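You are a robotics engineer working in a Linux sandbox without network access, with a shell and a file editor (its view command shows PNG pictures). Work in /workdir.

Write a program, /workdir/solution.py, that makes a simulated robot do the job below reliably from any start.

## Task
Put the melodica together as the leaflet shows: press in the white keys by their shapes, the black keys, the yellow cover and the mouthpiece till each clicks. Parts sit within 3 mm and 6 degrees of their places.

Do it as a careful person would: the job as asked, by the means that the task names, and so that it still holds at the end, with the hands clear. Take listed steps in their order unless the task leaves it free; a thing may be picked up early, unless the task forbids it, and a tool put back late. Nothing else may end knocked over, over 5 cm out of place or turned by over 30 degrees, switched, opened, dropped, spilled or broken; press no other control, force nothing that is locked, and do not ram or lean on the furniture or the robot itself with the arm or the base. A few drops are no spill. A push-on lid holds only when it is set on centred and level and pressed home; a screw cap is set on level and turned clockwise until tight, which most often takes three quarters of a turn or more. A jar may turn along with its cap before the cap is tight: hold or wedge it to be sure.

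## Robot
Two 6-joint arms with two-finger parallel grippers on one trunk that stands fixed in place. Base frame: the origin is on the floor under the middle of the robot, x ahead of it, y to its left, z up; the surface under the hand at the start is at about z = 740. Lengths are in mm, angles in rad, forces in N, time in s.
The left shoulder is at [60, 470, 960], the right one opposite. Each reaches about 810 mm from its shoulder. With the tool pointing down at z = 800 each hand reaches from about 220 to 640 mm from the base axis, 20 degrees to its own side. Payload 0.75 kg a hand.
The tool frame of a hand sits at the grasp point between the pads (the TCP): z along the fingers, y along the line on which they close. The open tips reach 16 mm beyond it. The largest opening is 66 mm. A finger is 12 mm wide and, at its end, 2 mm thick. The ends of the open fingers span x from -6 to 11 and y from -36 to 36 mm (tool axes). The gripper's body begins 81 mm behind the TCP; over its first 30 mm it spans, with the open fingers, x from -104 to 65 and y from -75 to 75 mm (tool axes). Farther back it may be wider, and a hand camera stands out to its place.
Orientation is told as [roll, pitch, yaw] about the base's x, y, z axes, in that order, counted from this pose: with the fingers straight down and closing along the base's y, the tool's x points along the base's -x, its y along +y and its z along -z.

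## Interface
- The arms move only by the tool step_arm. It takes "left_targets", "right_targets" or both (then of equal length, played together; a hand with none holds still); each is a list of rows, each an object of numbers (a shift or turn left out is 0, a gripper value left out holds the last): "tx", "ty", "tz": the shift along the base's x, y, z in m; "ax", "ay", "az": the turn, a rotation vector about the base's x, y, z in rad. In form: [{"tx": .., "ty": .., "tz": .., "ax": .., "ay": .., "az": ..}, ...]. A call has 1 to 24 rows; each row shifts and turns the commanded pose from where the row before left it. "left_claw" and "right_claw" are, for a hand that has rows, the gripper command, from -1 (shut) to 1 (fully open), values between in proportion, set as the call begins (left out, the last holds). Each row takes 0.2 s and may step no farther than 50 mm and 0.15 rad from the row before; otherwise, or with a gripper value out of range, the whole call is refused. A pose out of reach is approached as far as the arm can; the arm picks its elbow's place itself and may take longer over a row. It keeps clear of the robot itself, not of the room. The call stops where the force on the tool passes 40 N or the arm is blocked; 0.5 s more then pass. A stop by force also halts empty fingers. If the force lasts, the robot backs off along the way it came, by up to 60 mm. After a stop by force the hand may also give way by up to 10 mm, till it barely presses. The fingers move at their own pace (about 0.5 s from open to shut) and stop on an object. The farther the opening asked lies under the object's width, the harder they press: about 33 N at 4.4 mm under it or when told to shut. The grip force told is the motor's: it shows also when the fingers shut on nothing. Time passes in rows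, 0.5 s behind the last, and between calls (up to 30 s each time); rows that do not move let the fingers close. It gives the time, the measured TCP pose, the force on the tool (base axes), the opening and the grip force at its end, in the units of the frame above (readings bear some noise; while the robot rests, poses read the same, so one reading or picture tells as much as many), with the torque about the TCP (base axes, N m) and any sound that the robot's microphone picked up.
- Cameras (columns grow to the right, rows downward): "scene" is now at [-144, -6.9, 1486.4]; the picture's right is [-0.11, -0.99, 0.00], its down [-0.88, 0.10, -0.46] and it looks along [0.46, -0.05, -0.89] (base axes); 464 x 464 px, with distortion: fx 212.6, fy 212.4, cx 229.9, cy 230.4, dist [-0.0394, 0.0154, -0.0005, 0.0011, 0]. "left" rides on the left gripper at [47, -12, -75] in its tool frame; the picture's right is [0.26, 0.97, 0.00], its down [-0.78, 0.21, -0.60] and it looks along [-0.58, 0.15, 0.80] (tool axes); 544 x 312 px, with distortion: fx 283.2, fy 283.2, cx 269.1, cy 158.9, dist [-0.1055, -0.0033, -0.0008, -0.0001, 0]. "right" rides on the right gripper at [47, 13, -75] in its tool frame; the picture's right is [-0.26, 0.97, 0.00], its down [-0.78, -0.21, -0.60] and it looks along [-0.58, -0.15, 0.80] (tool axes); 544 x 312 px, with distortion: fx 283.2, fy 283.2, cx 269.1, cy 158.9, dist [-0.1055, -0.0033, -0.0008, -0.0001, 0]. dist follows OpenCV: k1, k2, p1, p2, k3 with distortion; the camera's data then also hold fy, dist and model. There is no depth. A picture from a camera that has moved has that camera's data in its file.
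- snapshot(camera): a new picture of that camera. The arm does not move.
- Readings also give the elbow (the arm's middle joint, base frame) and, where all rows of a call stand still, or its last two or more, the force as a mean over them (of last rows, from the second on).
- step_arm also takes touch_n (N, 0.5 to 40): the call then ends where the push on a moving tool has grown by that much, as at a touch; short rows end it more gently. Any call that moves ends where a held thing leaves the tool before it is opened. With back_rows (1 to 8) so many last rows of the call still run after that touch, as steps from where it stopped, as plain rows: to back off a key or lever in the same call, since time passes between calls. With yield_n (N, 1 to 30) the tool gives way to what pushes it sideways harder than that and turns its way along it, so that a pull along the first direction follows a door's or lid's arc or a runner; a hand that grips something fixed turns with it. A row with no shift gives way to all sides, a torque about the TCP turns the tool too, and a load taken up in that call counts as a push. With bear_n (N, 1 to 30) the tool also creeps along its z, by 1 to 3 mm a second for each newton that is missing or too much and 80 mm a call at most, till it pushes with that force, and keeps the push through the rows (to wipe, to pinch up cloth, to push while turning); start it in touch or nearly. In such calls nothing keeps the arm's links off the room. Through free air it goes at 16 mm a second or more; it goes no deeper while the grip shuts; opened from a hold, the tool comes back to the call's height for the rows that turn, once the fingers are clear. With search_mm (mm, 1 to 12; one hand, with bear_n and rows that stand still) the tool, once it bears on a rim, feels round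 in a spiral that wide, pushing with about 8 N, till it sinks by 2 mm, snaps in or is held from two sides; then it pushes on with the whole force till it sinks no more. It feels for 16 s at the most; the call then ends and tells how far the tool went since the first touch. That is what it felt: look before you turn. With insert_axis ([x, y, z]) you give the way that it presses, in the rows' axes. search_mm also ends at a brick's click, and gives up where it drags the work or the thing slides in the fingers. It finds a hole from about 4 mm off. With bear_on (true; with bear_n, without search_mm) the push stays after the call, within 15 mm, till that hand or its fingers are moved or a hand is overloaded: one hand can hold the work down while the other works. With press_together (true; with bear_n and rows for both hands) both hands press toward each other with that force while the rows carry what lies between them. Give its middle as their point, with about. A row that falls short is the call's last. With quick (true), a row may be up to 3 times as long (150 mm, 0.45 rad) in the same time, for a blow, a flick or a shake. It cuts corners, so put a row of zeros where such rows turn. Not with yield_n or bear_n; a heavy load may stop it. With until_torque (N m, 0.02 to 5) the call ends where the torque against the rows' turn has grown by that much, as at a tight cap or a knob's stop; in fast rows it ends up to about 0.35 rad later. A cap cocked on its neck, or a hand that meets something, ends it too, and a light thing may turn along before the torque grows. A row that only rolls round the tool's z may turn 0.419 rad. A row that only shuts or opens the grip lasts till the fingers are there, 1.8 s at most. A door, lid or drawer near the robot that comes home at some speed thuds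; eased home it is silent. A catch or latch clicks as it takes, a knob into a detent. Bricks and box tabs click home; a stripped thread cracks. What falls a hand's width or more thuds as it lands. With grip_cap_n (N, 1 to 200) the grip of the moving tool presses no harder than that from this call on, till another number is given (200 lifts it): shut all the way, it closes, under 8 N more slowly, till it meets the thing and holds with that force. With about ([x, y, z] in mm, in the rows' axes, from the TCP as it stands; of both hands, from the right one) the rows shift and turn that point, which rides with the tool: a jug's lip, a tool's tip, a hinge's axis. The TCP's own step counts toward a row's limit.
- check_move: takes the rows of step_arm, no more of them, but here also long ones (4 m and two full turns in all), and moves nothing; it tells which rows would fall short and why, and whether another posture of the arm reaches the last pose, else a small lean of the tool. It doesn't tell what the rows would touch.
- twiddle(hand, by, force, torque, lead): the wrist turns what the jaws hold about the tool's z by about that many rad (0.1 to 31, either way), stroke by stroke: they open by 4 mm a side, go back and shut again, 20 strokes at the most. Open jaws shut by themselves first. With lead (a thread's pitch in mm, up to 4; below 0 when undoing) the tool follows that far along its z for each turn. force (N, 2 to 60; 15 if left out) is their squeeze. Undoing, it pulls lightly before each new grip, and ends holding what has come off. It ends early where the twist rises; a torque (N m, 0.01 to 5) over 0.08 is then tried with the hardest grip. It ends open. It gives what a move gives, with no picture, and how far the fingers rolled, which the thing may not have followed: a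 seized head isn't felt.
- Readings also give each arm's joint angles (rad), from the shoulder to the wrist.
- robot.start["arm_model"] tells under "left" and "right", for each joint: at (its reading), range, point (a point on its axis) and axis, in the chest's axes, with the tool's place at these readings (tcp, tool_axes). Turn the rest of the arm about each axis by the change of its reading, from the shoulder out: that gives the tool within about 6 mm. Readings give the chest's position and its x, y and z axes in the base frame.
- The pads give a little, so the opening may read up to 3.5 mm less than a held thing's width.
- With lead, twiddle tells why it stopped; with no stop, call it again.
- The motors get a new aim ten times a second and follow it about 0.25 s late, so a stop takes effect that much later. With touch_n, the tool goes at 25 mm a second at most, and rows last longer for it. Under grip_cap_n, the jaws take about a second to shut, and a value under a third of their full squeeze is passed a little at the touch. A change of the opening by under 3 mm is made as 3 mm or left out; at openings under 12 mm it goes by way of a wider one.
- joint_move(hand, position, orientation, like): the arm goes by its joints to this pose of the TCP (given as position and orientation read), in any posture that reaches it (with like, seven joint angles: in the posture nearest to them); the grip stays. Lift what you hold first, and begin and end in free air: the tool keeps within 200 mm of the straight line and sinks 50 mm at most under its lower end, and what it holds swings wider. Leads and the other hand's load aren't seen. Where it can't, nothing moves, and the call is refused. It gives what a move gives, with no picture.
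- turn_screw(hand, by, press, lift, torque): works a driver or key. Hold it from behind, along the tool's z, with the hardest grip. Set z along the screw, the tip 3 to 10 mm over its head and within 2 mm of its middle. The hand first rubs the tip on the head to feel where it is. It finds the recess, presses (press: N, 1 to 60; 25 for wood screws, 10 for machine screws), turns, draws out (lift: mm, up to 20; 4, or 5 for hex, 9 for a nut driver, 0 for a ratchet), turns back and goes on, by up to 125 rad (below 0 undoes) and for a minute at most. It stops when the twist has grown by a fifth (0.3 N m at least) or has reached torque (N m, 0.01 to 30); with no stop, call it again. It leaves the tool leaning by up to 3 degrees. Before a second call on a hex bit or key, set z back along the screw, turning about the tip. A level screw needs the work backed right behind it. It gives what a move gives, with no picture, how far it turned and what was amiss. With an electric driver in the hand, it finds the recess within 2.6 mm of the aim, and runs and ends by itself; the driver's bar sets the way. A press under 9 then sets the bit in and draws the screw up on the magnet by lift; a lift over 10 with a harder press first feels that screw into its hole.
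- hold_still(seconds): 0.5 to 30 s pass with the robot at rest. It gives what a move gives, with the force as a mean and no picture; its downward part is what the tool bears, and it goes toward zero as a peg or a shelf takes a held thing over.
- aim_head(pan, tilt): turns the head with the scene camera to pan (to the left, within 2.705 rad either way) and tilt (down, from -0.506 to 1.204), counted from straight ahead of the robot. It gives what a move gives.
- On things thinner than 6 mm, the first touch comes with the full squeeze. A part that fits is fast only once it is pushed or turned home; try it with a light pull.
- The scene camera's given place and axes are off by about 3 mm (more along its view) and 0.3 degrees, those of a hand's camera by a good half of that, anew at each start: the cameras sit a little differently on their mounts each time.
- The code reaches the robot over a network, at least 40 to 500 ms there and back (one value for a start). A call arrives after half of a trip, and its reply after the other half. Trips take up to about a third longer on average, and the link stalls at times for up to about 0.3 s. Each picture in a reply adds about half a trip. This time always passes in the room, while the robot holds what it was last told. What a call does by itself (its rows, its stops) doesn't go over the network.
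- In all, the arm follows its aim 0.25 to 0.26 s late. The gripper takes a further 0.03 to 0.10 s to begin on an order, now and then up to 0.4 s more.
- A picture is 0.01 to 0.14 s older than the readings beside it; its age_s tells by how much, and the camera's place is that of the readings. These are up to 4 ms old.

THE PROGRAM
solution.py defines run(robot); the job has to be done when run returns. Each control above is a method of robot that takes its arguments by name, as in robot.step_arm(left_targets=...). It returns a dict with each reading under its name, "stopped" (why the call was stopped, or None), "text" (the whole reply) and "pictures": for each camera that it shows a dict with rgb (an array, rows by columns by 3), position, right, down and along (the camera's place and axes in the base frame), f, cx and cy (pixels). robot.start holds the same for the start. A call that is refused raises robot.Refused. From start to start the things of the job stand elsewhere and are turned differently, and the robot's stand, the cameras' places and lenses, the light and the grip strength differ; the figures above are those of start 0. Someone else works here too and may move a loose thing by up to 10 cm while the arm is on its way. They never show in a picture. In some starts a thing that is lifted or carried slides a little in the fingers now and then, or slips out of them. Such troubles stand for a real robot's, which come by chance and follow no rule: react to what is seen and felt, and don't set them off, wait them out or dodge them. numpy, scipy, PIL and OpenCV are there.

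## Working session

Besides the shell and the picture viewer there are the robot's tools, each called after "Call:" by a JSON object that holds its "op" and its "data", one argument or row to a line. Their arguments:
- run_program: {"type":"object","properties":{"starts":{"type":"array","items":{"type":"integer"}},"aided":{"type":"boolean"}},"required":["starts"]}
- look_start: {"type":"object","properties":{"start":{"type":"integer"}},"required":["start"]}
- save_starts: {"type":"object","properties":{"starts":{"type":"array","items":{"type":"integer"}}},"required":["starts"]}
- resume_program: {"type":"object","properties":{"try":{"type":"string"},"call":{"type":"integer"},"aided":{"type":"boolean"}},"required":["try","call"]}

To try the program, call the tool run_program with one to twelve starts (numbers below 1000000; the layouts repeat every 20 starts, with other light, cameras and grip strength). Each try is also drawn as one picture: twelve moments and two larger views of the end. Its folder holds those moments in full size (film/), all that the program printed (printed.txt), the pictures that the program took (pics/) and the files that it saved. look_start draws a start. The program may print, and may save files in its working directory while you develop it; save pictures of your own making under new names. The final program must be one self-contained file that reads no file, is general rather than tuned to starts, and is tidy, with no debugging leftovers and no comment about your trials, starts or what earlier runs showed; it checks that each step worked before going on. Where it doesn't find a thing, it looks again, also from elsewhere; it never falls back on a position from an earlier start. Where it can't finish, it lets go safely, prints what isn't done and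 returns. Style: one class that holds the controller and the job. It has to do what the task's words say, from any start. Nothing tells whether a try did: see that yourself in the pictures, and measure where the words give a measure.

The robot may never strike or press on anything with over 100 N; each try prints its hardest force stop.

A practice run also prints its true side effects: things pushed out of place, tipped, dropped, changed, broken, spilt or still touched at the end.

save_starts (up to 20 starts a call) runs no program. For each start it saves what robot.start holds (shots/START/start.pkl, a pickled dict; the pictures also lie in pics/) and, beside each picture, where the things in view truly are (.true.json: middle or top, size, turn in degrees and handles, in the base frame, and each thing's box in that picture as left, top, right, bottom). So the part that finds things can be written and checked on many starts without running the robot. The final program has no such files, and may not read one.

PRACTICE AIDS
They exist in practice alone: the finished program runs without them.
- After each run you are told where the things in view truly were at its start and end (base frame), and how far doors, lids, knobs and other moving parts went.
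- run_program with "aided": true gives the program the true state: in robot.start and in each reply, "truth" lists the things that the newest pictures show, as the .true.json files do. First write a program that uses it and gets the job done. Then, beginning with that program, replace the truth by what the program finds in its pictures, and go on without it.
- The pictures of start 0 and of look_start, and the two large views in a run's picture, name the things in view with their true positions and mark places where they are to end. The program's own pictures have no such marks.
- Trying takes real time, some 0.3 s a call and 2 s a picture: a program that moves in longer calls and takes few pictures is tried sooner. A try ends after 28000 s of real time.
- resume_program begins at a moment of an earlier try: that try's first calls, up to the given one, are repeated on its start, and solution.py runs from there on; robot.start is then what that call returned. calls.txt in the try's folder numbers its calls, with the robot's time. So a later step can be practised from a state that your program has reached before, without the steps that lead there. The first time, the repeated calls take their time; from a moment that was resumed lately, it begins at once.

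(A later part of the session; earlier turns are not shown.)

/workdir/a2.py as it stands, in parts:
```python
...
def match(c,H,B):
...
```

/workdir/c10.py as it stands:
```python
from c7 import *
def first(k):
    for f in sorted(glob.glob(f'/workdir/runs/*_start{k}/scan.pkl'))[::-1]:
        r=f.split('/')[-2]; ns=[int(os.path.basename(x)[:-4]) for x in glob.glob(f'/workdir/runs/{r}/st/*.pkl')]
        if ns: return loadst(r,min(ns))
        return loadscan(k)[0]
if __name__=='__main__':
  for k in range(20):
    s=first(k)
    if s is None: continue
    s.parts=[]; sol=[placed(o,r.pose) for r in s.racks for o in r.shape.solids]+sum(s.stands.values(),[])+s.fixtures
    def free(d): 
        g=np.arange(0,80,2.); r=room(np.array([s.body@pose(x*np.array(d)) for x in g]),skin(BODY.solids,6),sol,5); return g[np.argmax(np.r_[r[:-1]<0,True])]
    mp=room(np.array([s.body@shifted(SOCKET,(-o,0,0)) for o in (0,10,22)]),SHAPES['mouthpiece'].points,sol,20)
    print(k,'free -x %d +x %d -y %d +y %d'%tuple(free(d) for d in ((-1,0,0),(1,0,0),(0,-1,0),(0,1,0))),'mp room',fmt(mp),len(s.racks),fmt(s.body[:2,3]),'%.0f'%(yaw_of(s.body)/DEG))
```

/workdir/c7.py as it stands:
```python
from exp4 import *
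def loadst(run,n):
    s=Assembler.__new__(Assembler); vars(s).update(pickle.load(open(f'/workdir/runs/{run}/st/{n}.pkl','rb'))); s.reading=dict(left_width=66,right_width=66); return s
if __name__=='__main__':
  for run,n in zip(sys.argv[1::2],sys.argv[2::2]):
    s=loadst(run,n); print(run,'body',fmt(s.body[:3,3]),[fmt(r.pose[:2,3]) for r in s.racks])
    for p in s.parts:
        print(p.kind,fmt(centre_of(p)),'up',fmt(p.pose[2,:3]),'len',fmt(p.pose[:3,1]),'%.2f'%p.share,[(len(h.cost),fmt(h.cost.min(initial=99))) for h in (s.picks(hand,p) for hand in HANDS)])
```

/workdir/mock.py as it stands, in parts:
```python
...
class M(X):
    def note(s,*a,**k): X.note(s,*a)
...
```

```bash
cd /workdir; cat src/p8_handling.py
```

```text
    # ------------------------------------------------------------ handling parts

    def above(self, hand, tool):
        """The tool pose, raised till the hand and its load are over all the low things."""
        gap = self.arm_room(hand, self.joints_for(hand, tool), self.clutter(), 10)[0]
        return shifted(tool, (10 - gap) * UP)

    def rise(self, hand):
        goal = self.above(hand, self.tool(hand))
        if apart(goal, self.tool(hand))[0] > 3:
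            self.straight(hand, goal, free=False)

    def settle(self, hand, goal, within=1.2):
        """Go straight to a pose, and again while the readings put the tool beside it."""
        for _ in range(4):
            if not self.straight(hand, goal):
                raise Setback("the %s hand was stopped" % hand)
            if apart(self.tool(hand), goal)[0] < within:
                break

    def let_go(self, hand, opening):
        """Open the fingers and draw them back."""
        self.arms[hand].held = None
        self.grip(hand, opening, 3)
        self.straight(hand, self.tool(hand) @ pose(-45 * UP), 9, free=False)
        self.rise(hand)

    def take(self, hand, part, hold, solids, prior=None, slack=3.5):
        """Close a hand on a part, steering by its own camera. Without a prior, the part is known to lie still."""
        views, expected = [], part.pose
        if prior is None:
            prior = seen_from(stiffness((2, 2, 0.3), (1, 1, 4)), inverse(expected) @ pose(centre_of(part)))
        screens = [one for one in solids if outside(one, carry(expected, SHAPES[part.kind].corners)).min() < 25]
        self.grip(hand, hold.opening + 14, 1)
        self.travel(hand, self.above(hand, expected @ hold.pose @ STAND_OFF))
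        try:
            for back, within in ((24, 3), (0, 1.2)):
                views.append(self.look(hand))
                fit = fit_part(views, part.kind, part.pose, prior, screens,
                               [shifted(expected, shift) for shift in ring((0, 0, 0), 2, 5, 6)])
                self.note("take", hand, fit.share, fit.count, fit.lead, twist(inverse(expected @ hold.pose) @ fit.pose @ hold.pose) * U, pic=(views[-1:], [(SHAPES[part.kind], fit.pose)]))
                if fit.share < 0.48:
                    raise Setback("the part is not where it was")
                part.pose = fit.pose
                self.grip(hand, hold.opening, 1)
                self.settle(hand, part.pose @ hold.pose @ pose(-back * UP), within)
            slip = twist(inverse(part.pose @ hold.pose @ pose(TIP)) @ self.tool(hand) @ pose(TIP))
            self.grip(hand, 0, 4)
            width = self.opening(hand) + PAD_GIVE
            self.note("grip", slip * U, width, hold.width)
            if abs(width - hold.width) > slack or width < 6:
                raise Setback("the fingers missed the part")
        except Setback:
            self.let_go(hand, hold.opening)
            raise
        self.arms[hand].held = Record(kind=part.kind, width=width, pose=inverse(
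            hold.pose @ pose(TIP) @ untwist(slip * [1, 0, 1, 0, 1, 0]) @ pose(-TIP)))

    def pick_up(self, hand, part, hold, slack=3.5):
        """Take a part from where it lies and lift it clear."""
        try:
            self.take(hand, part, hold, self.obstacles(part)[1:], slack=slack)
        except Setback:
            part.failures += 1
            self.doubts.append(centre_of(part))
            raise
        self.parts = [other for other in self.parts if other is not part]
        self.rise(hand)

    def bring_out(self, kind):
        """Lay a part that cannot be held properly where it lies, or else its neighbour, on a free spot."""
        wanted, options = [part for part in self.parts if part.kind == kind], []
        for part, hand in itertools.product(self.parts, HANDS):
            if any(norm(centre_of(part) - centre_of(other)) < 70 for other in wanted):
                holds = self.awkward_picks(hand, part)
                holds.cost += 25 * (part.kind != kind) + self.doubt_costs(part, holds)
                options += [(part, hand, hold) for hold in each(varied(holds, 1))]
        if not options:
            self.parts = [part for part in self.parts if part.kind != kind]
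            raise Setback("no %s is within reach" % NAMES[kind])
        part, hand, hold = min(options, key=lambda option: option[2].cost)
        self.note("nudge", part.kind, hand, centre_of(part), hold.cost, carry(hold.pose, TIP), hold.pose[:3, 1], hold.pose[:3, 2], hold.width)
        self.pick_up(hand, part, hold, np.inf)
        self.put_down(hand)

    def hold_of(self, hand):
        """The hold that a hand has, as a record of one."""
        held = self.arms[hand].held
        return Record(pose=inverse(held.pose)[None], width=np.array([held.width]), cost=np.zeros(1))

    def track_held(self, hand, views, screens=()):
        """Measure anew how a part sits between a hand's fingers; tells whether that was plain to see."""
        held, tip = self.arms[hand].held, self.tool(hand) @ pose(TIP)
        prior = seen_from(stiffness((2, 0.15, 1), (0.4, 3, 0.4)), inverse(held.pose) @ pose(TIP))
        slid = [tip @ pose((x, 0, z), (0, turn, 0)) @ pose(-TIP) @ held.pose for turn, (x, z)
                in itertools.product((0, 0.15, -0.15, 0.3, -0.3, 0.5, -0.5), ((0, 0), (0, 4), (4, 2), (-4, 2)))]
        fit = fit_part(views, held.kind, slid[0], prior, screens, slid[1:])
        self.note("held", hand, fit.share, fit.count, fit.lead, twist(inverse(tip) @ fit.pose @ inverse(held.pose) @ pose(TIP)) * U, pic=(views, [(SHAPES[held.kind], fit.pose), (self.work(), self.body)]))
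        if fit.share > 0.45:
            held.pose = inverse(self.tool(hand)) @ fit.pose
        return fit.share > 0.45 and fit.lead > 3

    def hand_over(self, giver, hold):
        """Pass the part to the other hand, which takes it by this hold."""
        taker, held, offers = OTHER[giver], self.arms[giver].held, self.offers(giver)
        relative = held.pose @ hold.pose
        cost = self.meeting_costs(giver, offers, relative) + 0.1 * (
            self.meeting_costs(giver, offers, relative @ STAND_OFF) + strain(self.joints_for(giver, offers.pose @ STAND_OFF)))
        for tool in offers.pose[np.argsort(cost)[:np.isfinite(cost).sum()]]:
            q = self.joints_for(taker, tool @ relative @ [np.eye(4), STAND_OFF])
            forearm = self.arm_obstacles(giver, self.joints_for(giver, tool))[:1]
            if (self.arm_room(taker, q, self.fixtures + forearm).min() > 15
                    and self.arm_room(giver, self.joints_for(giver, tool), self.fixtures + self.clutter())[0] > 12):
                break
        else:
            raise Setback("the hands cannot meet")
        self.travel(giver, tool)
        self.track_held(giver, [self.look(giver)])
        if np.isinf(self.passing_costs(giver, some(self.hold_of(giver), 0), some(hold, None), np.inf)[0]):
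            raise Setback("the part has shifted in the fingers")
        hold.opening = hold.width + 12
        self.take(taker, Record(kind=held.kind, pose=self.tool(giver) @ held.pose), hold, [],
                  seen_from(stiffness((2, 1, 1.5), (0.7, 3, 0.7)), inverse(held.pose) @ pose(TIP)))
        self.let_go(giver, held.width + 10)
        self.track_held(taker, [self.look(taker)])

    def put_down(self, hand):
        """Lay what a hand holds on a free spot of the table."""
        held, count = self.arms[hand].held, 6000
        tools = self.downward(count, 1.1)
        points = carry(held.pose, SHAPES[held.kind].points[::4])
        tools[:, :2, 3] = self.dice.uniform((280, 0), (480, 520), (count, 2)) * [1, SIDE[hand]]
        tools[:, 2, 3] = self.table + 1.5 - spread_out(tools, points)[..., 2].min(1)
        solids = self.obstacles()
        cost = (self.stance_costs(hand, tools, held.width + 12, solids) + np.ptp(spread_out(tools, points)[..., 2], axis=1) / 5
                + barrier(room(tools, points, solids[1:], 50) - 3, 15))
        if np.isinf(cost.min()):
            raise Setback("there is no room to put the part down")
        goal = tools[cost.argmin()]
        self.travel(hand, self.above(hand, goal))
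        self.straight(hand, goal, 8, free=False)
        self.doubts.append(goal[:3, 3])
        self.let_go(hand, held.width + 12)

    def holder(self):
        return next((hand for hand in HANDS if self.arms[hand].held), None)

    def next_pick(self, kind, seat):
        """Clear up all doubts about where the parts lie, and choose one; None if none can be taken as it lies."""
        while self.doubts:
            self.look_about(self.doubts.pop())
        if not any(part.kind == kind for part in self.parts):
            self.take_stock()
        return self.choose_pick(kind, seat)

    def fetch(self, kind, seat):
        """Get a part into a hand that can set it into the seat."""
        if not self.holder():
            choice = self.next_pick(kind, seat)
            if not choice:
                self.bring_out(kind)
                choice = self.next_pick(kind, seat)
            if not choice:
                raise Setback("no %s can be held properly" % NAMES[kind])
            part, hand, chain = choice
            self.note("PICK", kind, hand, centre_of(part), part.pose[2, :3], chain.cost, *[(carry(h.pose, TIP), h.pose[:3, 2]) for h in chain.holds])
            self.pick_up(hand, part, chain.holds[0])
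            self.track_held(hand, [self.look(hand)])
        for _ in range(4):
            hand = self.holder()
            chain = self.best_chain(hand, kind, seat, self.hold_of(hand), self.endings(kind, seat))
            self.note("CHAIN", hand, chain.cost, *[(carry(h.pose, TIP), h.pose[:3, 2]) for h in chain.holds])
            if len(chain.holds) == 1:
                return hand
            if not chain.holds:
                break
            self.hand_over(hand, chain.holds[1])
        self.put_down(self.holder())
        raise Setback("the part could not be set from that hold")
```

```bash
cd /workdir; cat src/p9_fitting.py
```

```text
    # ------------------------------------------------------------ watching the body

    def work(self):
        """The body with the parts that are in it, as one shape."""
        return assembled(len(self.seated))

    def body_prior(self, shift, turn):
        return dict(prior=stiffness((shift, shift, 0.2), (0.06, 0.06, turn)),
                    mean=flat_pose(*self.body[:2, 3], self.table, yaw_of(self.body)))

    def lookalikes(self):
        """The solids against which the next part does not show: the black keys that are in, if it is one."""
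        return [placed(SHAPES["black"].solids[1], self.body @ part.pose) for part in self.seated
                if part.kind == "black" and len(self.seated) < len(KEY_SEATS)]

    def watch(self, hands):
        """Pictures from the hands. The first that shows the body tells where it is; the others are set right by it."""
        views, holder = [self.look(hand) for hand in hands], self.holder()
        screens = self.load_solids(holder, self.tool(holder)) if holder else []
        fit = max((fit_edges(views, self.work(), self.body, reaches=reaches, screens=screens, **self.body_prior(4, 2))
                   for reaches in ((14, 9, 5, 3), (4, 3))), key=lambda fit: fit.share)
        self.note("body", fit.share, twist(inverse(self.body) @ fit.pose) * U)
        self.body = fit.pose
        fits = [(view, fit_edges([view], self.work(), self.body, reaches=(4, 3, 2), screens=screens,
                                 **self.body_prior(0.4, 0.1))) for view in views]
        self.note("bodies", [(f.share, f.count) for _, f in fits], twist(inverse(fits[0][1].pose) @ fits[-1][1].pose) * U)
        fits = [(view, fit) for view, fit in fits if fit.share > 0.4 and fit.count > 30]
        if not fits:
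            self.body_astray = True
            raise Setback("the body is not where it was")
        self.body = fits[0][1].pose
        for view, fit in fits:
            view.pose = self.body @ inverse(fit.pose) @ view.pose
        return [without(view, self.lookalikes()) for view in views]

    def post_watch(self, hand, kind, p, postures, elsewhere=False):
        """Take a hand to where its camera adds most to the other's view of a part, and is out of its way."""
        other, arm, probe = OTHER[hand], self.arms[hand], self.blank_view(hand)
        if self.opening(hand) < 50:
            self.grip(hand, FULL_OPENING, 1)
        solids = sum((self.arm_obstacles(other, q) for q in postures), [])
        centre = carry(p, CENTRES[kind])
        for count, farthest in ((300, 240), (1500, 340)):
            tools = self.viewpoints(hand, ring(centre, 2, 25), (120, farthest), 1.15, count, solids)[:100]
            if elsewhere:
                tools = tools[norm(((tools - self.tool(hand)) @ arm.mount)[:, :3, 3], axis=1) > 60]
            if len(tools) > 25:
                break
        if not len(tools):
            raise Setback("the %s camera cannot get at the seat" % hand)
        first = true_tool(other, self.arms[other].errors, postures[-1])
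        screens = [placed(one, first) for one in hand_solids(other, 14)] + self.ground()[1:5]
        ray = unit((inverse(p) @ first @ self.arms[other].mount)[:3, 3] - CENTRES[kind])
        merits = []
        for tool in tools:
            probe.pose = tool @ arm.mount
            slope = visible_edges(without(probe, self.lookalikes()), shaded(kind), p, screens).slope
            ends, depth = np.minimum(np.abs([slope[:, LENGTHWISE[kind]], slope @ ray]), 2).sum(1) + 1e-3
            merits.append(1 / (1 / ends + 2 / depth) / (3000 + effort_between(self.joints_for(hand, tool), arm.q)))
        self.travel(hand, tools[np.argmax(merits)])

    def find_body_again(self):
        """Look for a body that has been moved, first from above and then from near by."""
        for hand in HANDS:
            self.park(hand)
        rough = find_body(self.overview(), self.mat)
        if rough is None:
            raise Setback("the body was not found")
        rough = rough @ pose(turn=np.pi * UP * (rough[:2, 0] @ self.body[:2, 0] < 0))
        hand = OTHER[self.holder() or "left"]
        tools = self.viewpoints(hand, rough[:3, 3], (240, 320), 0.6)
        views = self.tour(hand, tools[far_apart(tools[:, :3, 3], 3)])
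        fit = max((fit_edges(views, self.work(), start, stiffness((10, 10, 0.2), (0.06, 0.06, 4)), (12, 8, 5, 3, 2))
                   for start in rough @ flat_poses((-10, 0, 10), (-12, 0, 12, 24), self.table - rough[2, 3], [0])), key=lambda fit: fit.share)
        if fit.share < 0.35:
            raise Setback("the body was not made out")
        if apart(fit.pose, self.body)[0] > 25:
            self.home = fit.pose @ inverse(self.body) @ self.home
        self.body, self.body_astray = fit.pose, False

    def best_place(self, kind):
        """Where the body should stand for the next part: near its own place, and with room for the mouthpiece."""
        steps = np.arange(-30, 31, 6)
        places = np.concatenate([[self.body], self.home @ flat_poses(steps, steps, 0, [0])])
        off = norm(places[:, :2, 3] - self.home[:2, 3], axis=1)
        solids = self.obstacles()[1 + len(self.work_solids()):]
        cost = (off / 12) ** 2 + 20 * (off > 33) - room(places, BODY.points, solids, 14) / 2
        cost[0] += (apart(self.body, self.home)[1] / (6 * DEG)) ** 2 - 5
        if kind == "mouthpiece":
            way = np.vstack([ring(carry(SOCKET, (-out, 0, 0)), 0, 10) for out in range(0, 73, 4)])
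            cost += np.minimum(barrier(room(places, way, solids, 15) - 1.5, 5), 8) * 3
        return places[cost.argmin()]

    def slide_body(self, place):
        """Slide the body to a place by a part that is in it near its middle, if one can be held."""
        options = []
        for seated, hand in itertools.product(self.seated[::-1], HANDS):
            if abs(seated.pose[0, 3]) < 35:
                holds = self.picks(hand, Record(kind=seated.kind, pose=self.body @ seated.pose))
                holds.pose = seated.pose @ holds.pose
                holds = charged(holds, strain(self.joints_for(hand, place @ holds.pose))
                                + norm(spread_out(holds.pose, [TIP])[:, 0, :2], axis=1) / 30 - holds.width / 10)
                options += [(hand, hold) for hold in each(varied(holds, 1))]
        if options:
            hand, hold = min(options, key=lambda option: option[1].cost)
            self.grip(hand, hold.opening, 1)
            self.travel(hand, self.above(hand, self.body @ hold.pose @ pose(-25 * UP)))
            self.settle(hand, self.body @ hold.pose @ pose(-15 * UP))
            self.settle(hand, self.body @ hold.pose, 2)
            self.grip(hand, 0, 4)
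            grasp = inverse(self.body) @ self.tool(hand)
            for _ in range(2):
                self.straight(hand, place @ grasp, 4, free=False)
            self.note("slide", hand, twist(inverse(self.body) @ place) * U, twist(inverse(self.body) @ self.tool(hand) @ inverse(grasp)) * U, self.opening(hand), hold.width)
            self.let_go(hand, hold.opening)
            self.grip(hand, FULL_OPENING, 1)
            self.body = place
            self.find_body_again()

    # ------------------------------------------------------------ setting parts in

    def push(self, ways, forces, far=20.0):
        """Push with each hand its way, harder each time, till a click is heard or a hand has gone so far."""
        starts, clicks = {hand: self.tool(hand) for hand in ways}, self.clicks
        for force in forces:
            commands = {}
            for hand, way in ways.items():
                gone = (self.tool(hand) - starts[hand])[:3, 3] @ way
                q, ahead = (self.joints_for(hand, shifted(starts[hand], (gone + more) * way)) for more in (0, 2))
                lead = force * way @ jacobian(hand, q)[:3] / JOINT_STIFFNESS
                sliding = np.clip((ahead - q) / 0.001, -1, 1)
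                commands[hand] = [self.command_for(hand, q + share * (lead + ahead - q), min(3 * share, 1) * sliding)
                                  for share in PULSE]
            self.send(self.within_row_limits(commands, 1))
            self.note("push", force, self.clicks - clicks, *[(self.tool(h) - starts[h])[:3, 3] @ self.body[:3, :3] for h in ways], self.reading["stopped"])
            if self.clicks > clicks or max(apart(self.tool(hand), starts[hand])[0] for hand in ways) > far:
                break

    def brace(self, hand):
        """Set a hand's open fingers against the body's far end, in line with the socket."""
        tools = []
        for tilt, turn, height in itertools.product(np.arange(-10, 41, 10) * DEG, (0, np.pi), (22, 27)):
            tool = pose((0, SOCKET[1, 3], height), rotations(1, tilt) @ FINGERS_DOWN @ rotations(2, turn)) @ pose(-TIP)
            tips = carry(tool, hand_points(hand, 40, True)[0])
            tools.append(shifted(tool, (BODY.corners[:, 0].max() - tips[tips[:, 2] < BODY_Z, 0].min(), 0, 0)))
        clear = self.body @ shifted(np.array(tools), (7, 0, 0))
        cost = (self.stance_costs(hand, clear, 40, self.obstacles()) + clear[:, 2, 3] / 5 + 8 * clear[:, 2, 2]
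                - 2 * clear[:, :3, 0] @ self.body[:3, 0])
        if np.isinf(cost.min()):
            raise Setback("the body's far end is out of reach")
        self.grip(hand, 40, 1)
        self.travel(hand, self.above(hand, clear[cost.argmin()]))
        self.settle(hand, clear[cost.argmin()], 2)
        self.straight(hand, self.body @ shifted(tools[cost.argmin()], (0.5, 0, 0)), 3, free=False)

    def ways_in(self, hand, kind):
        """Which way a hand pushes a part home, and the other hand the body if it would slide."""
        way = self.body[:3, :3] @ INWARD[kind]
        return {hand: way, OTHER[hand]: -way} if kind == "mouthpiece" else {hand: way}

    def insert(self, hand, seat):
        """Line the held part up with its seat, start it there and let go."""
        held, other = self.arms[hand].held, OTHER[hand]
        kind, mouth = held.kind, MOUTH[held.kind]
        seat = seat @ SYMMETRY[kind][self.setting_costs(hand, kind, seat, self.hold_of(hand)).argmin()]

        def goal(out):
            return self.body @ shifted(seat, -out * INWARD[kind]) @ inverse(held.pose)

        def offsets():
            return misfit(kind, inverse(self.body @ seat) @ self.tool(hand) @ held.pose)

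        def post(elsewhere):
            self.post_watch(other, kind, goal(mouth + 5) @ held.pose,
                            self.joints_for(hand, np.array([hover, goal(0)])), elsewhere)

        def measure(moves):
            views = self.watch((hand, other))
            while not self.track_held(hand, views, self.ground()[1:]) and moves:
                if len(views) > 1 + moves:
                    raise Setback("the part was not made out in the fingers")
                post(True)
                views = [view for view in views if view.hand == other] + self.watch((hand, other))
            self.note("  off", offsets(), twist(inverse(self.body @ seat) @ self.tool(hand) @ held.pose) * U)
            return offsets()

        def started(out, beside):
            landed = room(self.tool(hand), hand_points(hand, round(held.width), True)[0], self.work_solids(), 2)[0] < 1
            return (self.clicks > clicks or out < STARTED + 0.3 and beside < 2
                    or landed and out < mouth + 0.2 and beside < 1)

        hover, clicks = self.above(hand, goal(mouth + 8)), self.clicks
        self.travel(hand, hover)
        post(False)
        measure(2)
        if np.isinf(self.setting_costs(hand, kind, seat, self.hold_of(hand)).min()):
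            raise Setback("the part has shifted in the fingers")
        self.settle(hand, goal(mouth + 8), 3)
        measure(2)
        if kind == "mouthpiece":
            self.brace(other)
        before, aim, pushes = np.inf, np.inf, 0
        for _ in range(30):
            out, beside = measure(0) if aim < mouth + 2 else offsets()
            if not started(out, beside) and (out < mouth + 1.7 and beside < 1.3 or out < mouth - 0.2 and beside < 2.5):
                pushes += 1
                self.push(self.ways_in(hand, kind), FORCES[:min(1 + pushes, 3)], max(out - 5, 0))
                out, beside = measure(0)
            if started(out, beside) or pushes == 4:
                break
            onward = beside < 1.1 and out < before - 1.5
            aim, before = (max(out - 5.5, mouth - 1.5), out) if onward else (mouth + 5.5, np.inf)
            self.note("  line", out, beside, aim)
            self.straight(hand, goal(aim), 6, free=aim > mouth + 3.5)
        if not started(out, beside):
            self.straight(hand, goal(mouth + 8), 6, free=False)
            raise Setback("the part did not find its seat")
        self.standing = clicks
        if self.clicks == clicks:
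            free = np.isfinite(crowding(hand, goal(0)[None], held.width, self.obstacles(), np.zeros(1))[0])
            if free or out > STARTED - 1:
                self.push(self.ways_in(hand, kind), FORCES if free and kind == "mouthpiece" else FORCES[1:2 + free])
        self.let_go(hand, held.width + 6)

    def inspect(self, hand, kind, seat):
        """How far out of its seat a part stands; None if it is not in it. After a click it is most likely home."""
        views, loose = self.watch((hand, OTHER[hand])), np.abs(INWARD[kind]) > 0
        prior = stiffness(np.where(loose, 4, 0.3), np.where(np.arange(3) == LENGTHWISE[kind], 0.3, 1))
        fits = [fit_edges(views, shaded(kind), self.body @ shifted(seat, -out * INWARD[kind]), prior, reaches, self.ground()[1:])
                for out in (0, 3, 6, 9) for reaches in ((5, 3, 2), (2, 2))]
        for fit in fits:
            fit.out, fit.beside = misfit(kind, inverse(self.body @ seat) @ fit.pose)
        fit = max(fits, key=lambda fit: fit.share + 0.12 * (abs(fit.out) < 1.8 and self.clicks > self.standing))
        self.note("inspect", fit.share, fit.count, fit.out, fit.beside, twist(inverse(self.body @ seat) @ fit.pose) * U, pic=(views, [(SHAPES[kind], fit.pose)]))
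        return fit.out if fit.share > 0.45 and fit.beside < 2.5 else None

    def press(self, kind, seat, out):
        """Press a standing part home with closed fingertips; tells which hand did it."""
        spot = carry(self.body @ seat, PRESS_SPOTS[kind] + out * UP)
        turns = corners_of(np.arange(8) * np.pi / 4, (0, 0.2, 0.4), np.arange(12) * np.pi / 6)
        tools = shifted(leaning(*turns.T), spot + 6 * UP) @ pose(-TIP)
        costs = {hand: self.stance_costs(hand, tools, 0, self.obstacles()) + 30 * tools[:, 2, 2]
                 + effort_between(self.joints_for(hand, tools), self.arms[hand].q) / 300 for hand in HANDS}
        hand = min(HANDS, key=lambda hand: costs[hand].min())
        if np.isinf(costs[hand].min()):
            raise Setback("the seat is out of reach")
        tool = tools[costs[hand].argmin()]
        self.grip(hand, 0, 1)
        self.travel(hand, self.above(hand, shifted(tool, 12 * UP)))
        self.settle(hand, tool, 1.5)
        self.straight(hand, shifted(tool, -8 * UP), 4, free=False)
        self.push({hand: -UP}, FORCES[1:])
        self.straight(hand, shifted(tool, 30 * UP), free=False)
        self.grip(hand, 40)
        return hand

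    def press_mouthpiece(self, seat, out):
        """Take the started mouthpiece by its outer end and push it home against the other hand."""
        part = Record(kind="mouthpiece", pose=self.body @ shifted(seat, -out * INWARD["mouthpiece"]))
        hand = "left" if self.body[1, 0] < 0 else "right"
        holds = self.picks(hand, Record(kind=part.kind, pose=self.body @ shifted(seat, 2 * INWARD[part.kind])))
        if not len(holds.cost):
            raise Setback("the mouthpiece is out of reach")
        self.brace(OTHER[hand])
        self.take(hand, part, some(holds, holds.cost.argmin()), self.ground()[1:])
        self.push(self.ways_in(hand, part.kind), FORCES)
        self.let_go(hand, self.arms[hand].held.width + 8)
        return hand

    def mount(self, kind, seat):
        """Put one part in, or go on with it, till it is heard and seen to be home."""
        if self.body_astray:
            self.find_body_again()
        if self.standing is None:
            place = self.best_place(kind)
            if apart(place, self.body)[0] > 0.1 and not self.holder():
                self.slide_body(place)
            hand = self.fetch(kind, seat)
            self.insert(hand, seat)
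        else:
            hand = self.face(kind, seat)
        for presses in range(3):
            if kind == "mouthpiece" or presses:
                self.rise(OTHER[hand])
                self.post_watch(OTHER[hand], kind, self.body @ seat, [self.arms[hand].q])
            out = self.inspect(hand, kind, seat)
            if out is None:
                self.standing = None
                self.doubts.append((self.body @ seat)[:3, 3])
                raise Setback("the part did not stay in its seat")
            if out < 2.5 and self.clicks > self.standing or out < 1.5 and presses == 2:
                self.standing = None
                self.seated.append(Record(kind=kind, pose=seat))
                return
            if presses < 2:
                hand = self.press_mouthpiece(seat, out) if kind == "mouthpiece" else self.press(kind, seat, out)
        raise Setback("the part did not go home")

    def face(self, kind, seat):
        """Point both cameras at a seat; tells the nearer hand."""
        centre = carry(self.body @ seat, CENTRES[kind])
        hand = "left" if centre[1] > 0 else "right"
        tools = self.viewpoints(hand, centre, (140, 220), 0.6, 40, [])
        if not len(tools):
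            raise Setback("the %s camera cannot get at the seat" % hand)
        self.travel(hand, tools[0])
        self.post_watch(OTHER[hand], kind, self.body @ seat, [self.arms[hand].q])
        return hand

    # ------------------------------------------------------------ the job

    def persist(self, tries, step, *arguments):
        """Do a step, starting anew after each setback; tells the last setback if it never worked."""
        for _ in range(tries):
            try:
                for hand in HANDS:
                    self.rise(hand)
                step(*arguments)
                return None
            except (Setback, self.robot.Refused) as setback:
                trouble = str(setback)
                self.note("SETBACK", trouble)
        return trouble

    def assemble(self):
        """The whole job, in the leaflet's order."""
        trouble = self.persist(3, self.survey) or self.persist(3, self.calibrate) or self.persist(3, self.take_stock)
        for kind, seat in JOB:
            trouble = trouble or self.persist(8, self.mount, kind, seat)
        self.finish(trouble)

    def finish(self, trouble):
        """Free the hands, take them clear and tell what is not done."""
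        if self.holder():
            self.persist(3, self.put_down, self.holder())
        for hand in HANDS:
            self.persist(3, self.park, hand)
        if trouble:
            left = collections.Counter(NAMES[kind] for kind, _ in JOB[len(self.seated):])
            print("Stopped: %s. Not in place: %s." % (trouble, ", ".join("%d x %s" % (n, name) for name, n in left.items())))
        else:
            print("All parts are in place.")


def run(robot):
    Assembler(robot).assemble()
```

```bash
cd /workdir; cat dev.py exp3.py exp4.py full.py summ.py tr.sh c15.py; cat mock.py | head -120
```

```text
import glob,pickle,json,time,sys
import linecache
_src=''.join(open(f).read() for f in sorted(glob.glob('/workdir/src/p*.py'))); linecache.cache['<all>']=(len(_src),None,_src.splitlines(True),'<all>'); exec(compile(_src,'<all>','exec'))
from sheet import sheet
np.set_printoptions(precision=2,suppress=True,linewidth=200)
def mkview(pic,p=None):
    return view_of(pic,balance([pic['rgb']]),lens_of(pic),camera_pose(pic) if p is None else p,[])
def draw(view,items,sc=2,crop=None,screens=()):
    im=cv2.resize(view.rgb[:,:,::-1],None,fx=sc,fy=sc,interpolation=cv2.INTER_CUBIC)
    allp=[]
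    for k,(shape,p) in enumerate(items):
        e=visible_edges(view,shape,p,screens); allp.append(e.pixels)
        for u in (e.pixels+.5)*sc-.5: cv2.circle(im,tuple(np.round(u*16).astype(int)),16,[(0,0,255),(255,0,255),(255,0,0),(0,255,255)][k%4],-1,cv2.LINE_AA,4)
    if crop:
        u=np.vstack(allp)*sc; c=(u.min(0)+u.max(0))/2 if len(u) else np.array(im.shape[1::-1])/2
        im=cv2.getRectSubPix(im,crop,tuple(map(float,np.round(c))))
    return im
def fit_dims(make,dims,obs,groups,tone,reaches=(8,6,4,3,2,2,2),dsig=3.0,keep=None):
    """obs: list of (view,group,key,screens); groups: list of [pose,prior]; make(dims,key)->shape"""
    names=list(dims); x=np.array([dims[k] for k in names],float); x0=x.copy(); n=len(x); g0=[g[0].copy() for g in groups]
    for reach in reaches:
        cache={};A=[];b=[];w=[]
        for view,g,key in obs:
            if key not in cache:
                s=make(dict(zip(names,x)),key); D=[]
                for k in range(n):
                    y=x.copy();y[k]+=.002; s2=make(dict(zip(names,y)),key)
                    d,j=cKDTree(s2.points).query(s.points); D.append((s2.points[j]-s.points)/.002*(d<.02)[:,None])
                cache[key]=s,np.array(D),cKDTree(s.points)
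            s,D,tr=cache[key]; e=edge_equations(view,s,groups[g][0],reach,getattr(view,"scr",()))
            if not len(e.offset): continue
            j=tr.query(e.edges.points)[1]; r=np.zeros((len(j),n+6*len(groups)))
            r[:,:n]=np.einsum('knc,nc->nk',D[:,j],e.edges.slope); r[:,n+6*g:n+6*g+6]=e.rows
            A.append(r);b.append(e.offset);w.append(e.weight*(keep(e.edges.points) if keep else 1))
        A=np.vstack(A);b=np.concatenate(b);w=np.concatenate(w)
        from scipy.linalg import block_diag
        P=block_diag(np.eye(n)/dsig**2,*[g[1] for g in groups]); dr=np.r_[x-x0,np.concatenate([twist(inverse(a)@g[0]) for a,g in zip(g0,groups)])]
        st=np.zeros(len(P))
        for sc in np.maximum(reach*np.array([.6,.4,.25,.2]),.4):
            t=w/(1+((b-A@st)/sc)**2)**2/max(sc,.6)**2; H=P+A.T@(A*t[:,None]); st=np.linalg.solve(H,A.T@(t*b)-P@dr)
        x+=st[:n]
        for k,g in enumerate(groups): g[0]=g[0]@untwist(st[n+6*k:n+6*k+6])
    r=(b-A@st)[w>.3]; sd=np.sqrt(np.diag(np.linalg.inv(H)))
    print('n',len(r),'mad',np.median(abs(r)).round(3),' '.join('%s=%.2f(%.2f)'%t for t in zip(names,x,sd)))
    return dict(zip(names,x))
from dev import *
import traceback
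U=np.array([1,1,1,57.3,57.3,57.3])
class Spy:
    def __init__(s,r): s.r=r; s.start=r.start; s.Refused=r.Refused; s.f=open('texts.txt','w'); s.n=0; s.things={}
    def __getattr__(s,k):
        def f(**kw):
            o=getattr(s.r,k)(**kw); s.n+=1
            if o.get('truth'):
                s.truth=o['truth']
                for t in o['truth']: s.things[t['name'],tuple(np.round(np.array(t['centre'])/3))]=t
            s.f.write('#%d %s %s\n%s\n'%(s.n,k,{a:(len(b) if 'targets' in a else b) for a,b in kw.items()},o['text'] if k!='snapshot' else '')); s.f.flush(); return o
        return f
def im(v): return v.rgb[:,:,::-1].copy()
def loadscan(k):
    d=pickle.load(open(sorted(glob.glob(f'/workdir/runs/*_start{k}/scan.pkl'))[-1],'rb')); s=Assembler.__new__(Assembler); vars(s).update(d['state'])
    s.reading=dict(left_width=66,right_width=66); s.stands={}; s.clicks=0
    for a in s.arms.values(): a.offers=None; a.size=(312,544,3)
    if 'over' in d: s.mark_out([d['over']]); s.leaflet_solids=[placed(LEAFLET,s.leaflet)]; s.fixtures+=s.leaflet_solids
    s.standing=None; s.doubts=[]; s.body_astray=False
    try: s.parts,s.racks=pickle.load(open(f'/workdir/v/found{k}.pkl','rb'))
    except FileNotFoundError: pass
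    for p in s.parts:
        p.failures=0
        if p.kind in STANDS and p.count>100: s.stands[p.kind]=[placed(o,flat_pose(*p.pose[:3,3],yaw_of(p.pose))) for o in STANDS[p.kind]]
    return s,d
from exp3 import *
import dev,os
dev.U=U
def fmt(a):
    if isinstance(a,(float,np.floating)): return '%.2f'%a
    if isinstance(a,np.ndarray): return '['+' '.join('%.1f'%x for x in a.ravel())+']'
    if isinstance(a,(list,tuple)): return '('+' '.join(map(fmt,a))+')'
    return str(a)
def state(s): return {k:v for k,v in vars(s).items() if k not in('robot','reading')}
class X(Assembler):
    def note(s,*a,pic=None,views=None):
        n=s.robot.n
        print('#%d t%.0f'%(n,s.reading['time_s']),*map(fmt,a),file=open('trace.txt','a'))
        if a[0]=='SETBACK': print('#%d k%d'%(n,len(s.seated)),a[1],file=open('setbacks.txt','a'))
        if pic:
            os.makedirs('d',exist_ok=True); names={id(v):k for k,v in SHAPES.items()}
            V=[Record(**vars(v)|dict(rgb=cv2.imencode('.png',v.rgb)[1],clear=cv2.imencode('.png',v.clear)[1])) for v in pic[0]]
            pickle.dump(dict(views=V,items=[(names.get(id(sh),'work'),p) for sh,p in pic[1]],k=len(s.seated),body=s.body,held={h:s.arms[h].held for h in HANDS},tools={h:s.tool(h) for h in HANDS}),open('d/%d.pkl'%n,'wb'))
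        if views: pickle.dump(dict(views=views,things=list(s.robot.things.values()),state=state(s),n=n),open('scan%s.pkl'%(n if s.seated else ''),'wb'))
    def mark(s):
        os.makedirs('st',exist_ok=True); pickle.dump(state(s),open('st/%d.pkl'%s.robot.n,'wb')); s.note('MARK',len(s.seated),'cpu',time.process_time())
    def mount(s,kind,seat):
        s.mark(); Assembler.mount(s,kind,seat)
    def go_on(s,upto=19,tries=8):
        trouble=None
        for kind,seat in JOB[len(s.seated):upto]: trouble=trouble or s.persist(tries,s.mount,kind,seat)
        s.mark(); s.finish(trouble)
def resumed(robot,run,n):
    s=X.__new__(X); vars(s).update(pickle.load(open(f'/workdir/runs/{run}/st/{n}.pkl','rb'))); s.robot=Spy(robot); s.robot.n=n
    s.reading=robot.start
    for a in s.arms.values(): a.size=(312,544,3)
    if 'left_width' not in s.reading: s.reading=s.robot.hold_still(seconds=0.5)
    return s
def loadd(run,n):
    d=pickle.load(open(glob.glob(f'/workdir/runs/{run}/d/{n}.pkl')[0],'rb'))
    for v in d['views']: v.rgb=cv2.imdecode(v.rgb,-1); v.clear=cv2.imdecode(v.clear,-1)
    d['shapes']=[(assembled(d['k']) if k=='work' else SHAPES[k],p) for k,p in d['items']]
    return d
def midway(robot,run,mark,n):
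    s=resumed(robot,run,mark); d=loadd(run,n); s.body=d['body']; s.robot.n=n; s.reading=s.robot.hold_still(seconds=0.5)
    for h in HANDS: s.arms[h].held=d['held'][h]; s.arms[h].q=backward(h,s.read_tool(h)); s.forget_command(h)
    return s
import sys; sys.path.insert(0,'/workdir')
from exp4 import *
def run(robot):
    s=X(Spy(robot)); print(s.persist(3,s.survey) or s.persist(3,s.calibrate) or s.persist(3,s.take_stock)); s.go_on(tries=4)
import sys,re,glob
for r in sorted(glob.glob('/workdir/runs/%s*/trace.txt'%sys.argv[1]),key=lambda r:int(re.search(r'start(\d+)',r)[1])):
    o=''
    for l in open(r):
        w=l.split(); t=w[2]
        if t=='MARK': o+=' |%s%s:'%(w[3],w[0] if len(sys.argv)>2 else '')
        elif t=='PICK': o+=w[3][0]
        elif t=='grip': o+='g'
        elif t=='line': o+='.'
        elif t=='push': o+=w[3]+('!' if w[4]!='0' else ',')
        elif t=='inspect': o+='(%.0f)'%float(w[5]) if float(w[3])>.55 else '(%.0f?%s)'%(float(w[5]),w[3])
        elif t=='SETBACK': o+='<%s %s>'%(w[0],' '.join(w[3:]).replace('the ',''))
        elif t=='UPSET': o+='^'
        elif t in('about','stock','nudge','slide'): o+='['+t+']'
    print(r.split('/')[-2],o.replace('(-0)','').replace('(0)','').replace('(-1)',''),l.split()[0],l.split()[1])
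#!/bin/bash
# tr.sh RUN from to [exclude-regex]
grep -Ev "${4:-body | held | bodies }" /workdir/runs/$1/trace.txt | awk -F'[# ]' -v a=$2 -v b=$3 '$2>=a && $2<=b' | sed -E 's/ t[0-9]+ +/ /; s/-0\.0([] ])/0\1/g; s/\.0([] ])/\1/g; s/ None$//' | cut -c1-${W:-170}
from c9 import *
from c10 import first
for k,s,p in cases:
    t=time.time(); H=s.awkward_picks('left',p); print(k,len(H.cost),'%.1fs'%(time.time()-t))
    for h in each(varied(H,2)): print('   ',fmt((h.cost,carry(h.pose,TIP),h.pose[:3,1],h.pose[:3,2],h.width,h.opening)),'tipz',fmt(carry(p.pose@h.pose,TIP)[2]-740))
for k in range(20):
    s=first(k)
    if s is None: continue
    s.home=s.body; s.parts=[]; pl=s.best_place('mouthpiece')
    if apart(pl,s.body)[0]>.1: print(k,fmt(twist(inverse(s.body)@pl)))
from exp4 import *
class Mock:
    Refused=ZeroDivisionError; start=None
    def __init__(s,a): s.a=a; s.r=dict(left_width=66.,right_width=66.,time_s=0,text='',stopped=None); s.pics=0; s.cmd={h:a.arms[h].command for h in HANDS}; s.width=0
    def step_arm(s,**kw):
        s.r['text']=''; n=0
        for h in HANDS:
            for r in kw.get(h+'_targets',[]):
                s.cmd[h]=pose(s.cmd[h][:3,3]+1e3*np.array([r['tx'],r['ty'],r['tz']]),pose(turn=(r['ax'],r['ay'],r['az']))[:3,:3]@s.cmd[h][:3,:3])
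            n=max(n,len(kw.get(h+'_targets',[])))
            s.r[h+'_position']=s.cmd[h][:3,3]; s.r[h+'_orientation']=Rotation.from_matrix(s.cmd[h][:3,:3]@FINGERS_DOWN).as_euler('xyz')
            if h+'_claw' in kw: s.r[h+'_width']=max((kw[h+'_claw']+1)*33,s.width)
        s.r['time_s']+=n*.2+.7
        return dict(s.r)
    def snapshot(s,camera):
        s.pics+=1; c=s.cmd[camera]@s.a.arms[camera].told_mount
        return dict(pictures={camera:dict(rgb=np.zeros((312,544,3),np.uint8),position=c[:3,3],right=c[:3,0],down=c[:3,1],along=c[:3,2])})
dev.fit_edges=lambda views,shape,start,*a,**k: Record(pose=start,share=.9,count=100)
dev.fit_part=lambda views,kind,start,*a,**k: Record(pose=start,share=.9,count=100,lead=9)
class M(X):
    def note(s,*a,**k): X.note(s,*a)
    def mark(s): pass
    def command_for(s,h,q,way): return forward(h,q)[0]
    def learn_drive(s,*a): pass
    def take(s,h,part,hold,*a):
        s.robot.r.width=hold.width-1.2; X.take(s,h,part,hold,*a); s.robot.r.width=0
    def push(s,ways,forces,far=0):
        X.push(s,ways,forces[:1]); s.clicks+=len(forces)>2 and s.dice.random()<.7
    def look_about(s,p): s.note('look about',p)
    def take_stock(s): s.note('stock')
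if __name__=='__main__':
  for k in sys.argv[1:]:
    s,d=loadscan(k); s.__class__=M; os.makedirs(f'/workdir/v/mock{k}',exist_ok=True); os.chdir(f'/workdir/v/mock{k}'); os.system('rm -f *.txt')
    for h in HANDS: s.arms[h].command=forward(h,s.arms[h].q)[0]
    s.robot=Spy(Mock(s)); s.reading=s.robot.step_arm(); t=time.process_time(); s.go_on(tries=3)
    print(k,'cpu %.0f t %.0f calls %d pics %d'%(time.process_time()-t,s.reading['time_s'],s.robot.n,s.robot.r.pics),open('setbacks.txt').read().split('\n') if os.path.exists('setbacks.txt') else '')
```

```bash
cd /workdir; cat > build.py <<'EOF'
import glob,re,sys,ast
s=''.join(open(f).read() for f in sorted(glob.glob('/workdir/src/p*.py')))
L=[l for l in s.split('\n') if not re.match(r'\s*(if \w+: )?self\.note\(',l)]
s='\n'.join(L)
assert 'note(' not in s and not re.search(r'\bU\b',s)
ast.parse(s)
open(sys.argv[1] if len(sys.argv)>1 else '/workdir/solution.py','w').write(s)
print(len(L),'lines; longest',max(map(len,L)))
EOF
python build.py v/sol.py; python -m pyflakes v/sol.py 2>&1 | head; time python c15.py
```

```text
2391 lines; longest 142
python3.13: No module named pyflakes
027_start0 61 4.0s
    (5.10 [-2.2 -24.1 -2.1] [-0.1 -0.9 0.3] [-0.6 0.3 0.7] 14.77 30.00) tipz 9.58
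    (5.19 [1.6 30.7 3.2] [0.3 -0.2 0.9] [-0.6 0.8 0.3] 20.30 30.00) tipz 10.05
027_start0 85 3.4s
    (1.92 [-0.1 -9.4 15.2] [-0.1 1.0 0.2] [0.9 0.1 -0.3] 49.58 60.00) tipz 21.14
    (1.98 [6.7 -6.4 21.3] [0.1 -1.0 0.0] [0.9 0.1 -0.4] 43.31 54.00) tipz 21.91
027_start7 20 2.5s
    (8.05 [-0.8 -25.4 4.3] [-0.1 -0.7 0.7] [-0.7 0.6 0.5] 23.09 33.00) tipz 9.62
    (11.61 [2.9 -6.0 13.1] [0.1 0.7 -0.7] [-0.6 0.6 0.5] 35.09 48.00) tipz 9.97
11 62 3.4s
    (2.13 [-2.7 5.2 -4.7] [0.0 1.0 0.2] [-1.0 0.0 -0.1] 57.93 66.00) tipz 7.70
    (2.35 [-0.7 26.7 2.2] [-0.1 -0.5 -0.9] [-1.0 -0.1 0.1] 22.66 33.00) tipz 9.73
15 6 3.6s
    (12.01 [-1.0 -6.2 6.4] [-0.0 0.9 0.5] [-0.9 0.2 -0.3] 51.51 60.00) tipz 3.59
    (14.04 [3.6 -17.3 9.4] [0.1 -0.4 -0.9] [-0.7 0.6 -0.4] 25.41 39.00) tipz 8.43
15 [-0.0 12.0 0.0 0.0 0.0 0.0]
real	0m18.116s
user	0m18.071s
sys	0m0.152s
```

```bash
cd /workdir; grep -l find_parts *.py; grep -l find_body *.py; cat c10.py | head -20
```

```text
from c7 import *
def first(k):
    for f in sorted(glob.glob(f'/workdir/runs/*_start{k}/scan.pkl'))[::-1]:
        r=f.split('/')[-2]; ns=[int(os.path.basename(x)[:-4]) for x in glob.glob(f'/workdir/runs/{r}/st/*.pkl')]
        if ns: return loadst(r,min(ns))
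        return loadscan(k)[0]
if __name__=='__main__':
  for k in range(20):
    s=first(k)
    if s is None: continue
    s.parts=[]; sol=[placed(o,r.pose) for r in s.racks for o in r.shape.solids]+sum(s.stands.values(),[])+s.fixtures
    def free(d): 
        g=np.arange(0,80,2.); r=room(np.array([s.body@pose(x*np.array(d)) for x in g]),skin(BODY.solids,6),sol,5); return g[np.argmax(np.r_[r[:-1]<0,True])]
    mp=room(np.array([s.body@shifted(SOCKET,(-o,0,0)) for o in (0,10,22)]),SHAPES['mouthpiece'].points,sol,20)
    print(k,'free -x %d +x %d -y %d +y %d'%tuple(free(d) for d in ((-1,0,0),(1,0,0),(0,-1,0),(0,1,0))),'mp room',fmt(mp),len(s.racks),fmt(s.body[:2,3]),'%.0f'%(yaw_of(s.body)/DEG))
```

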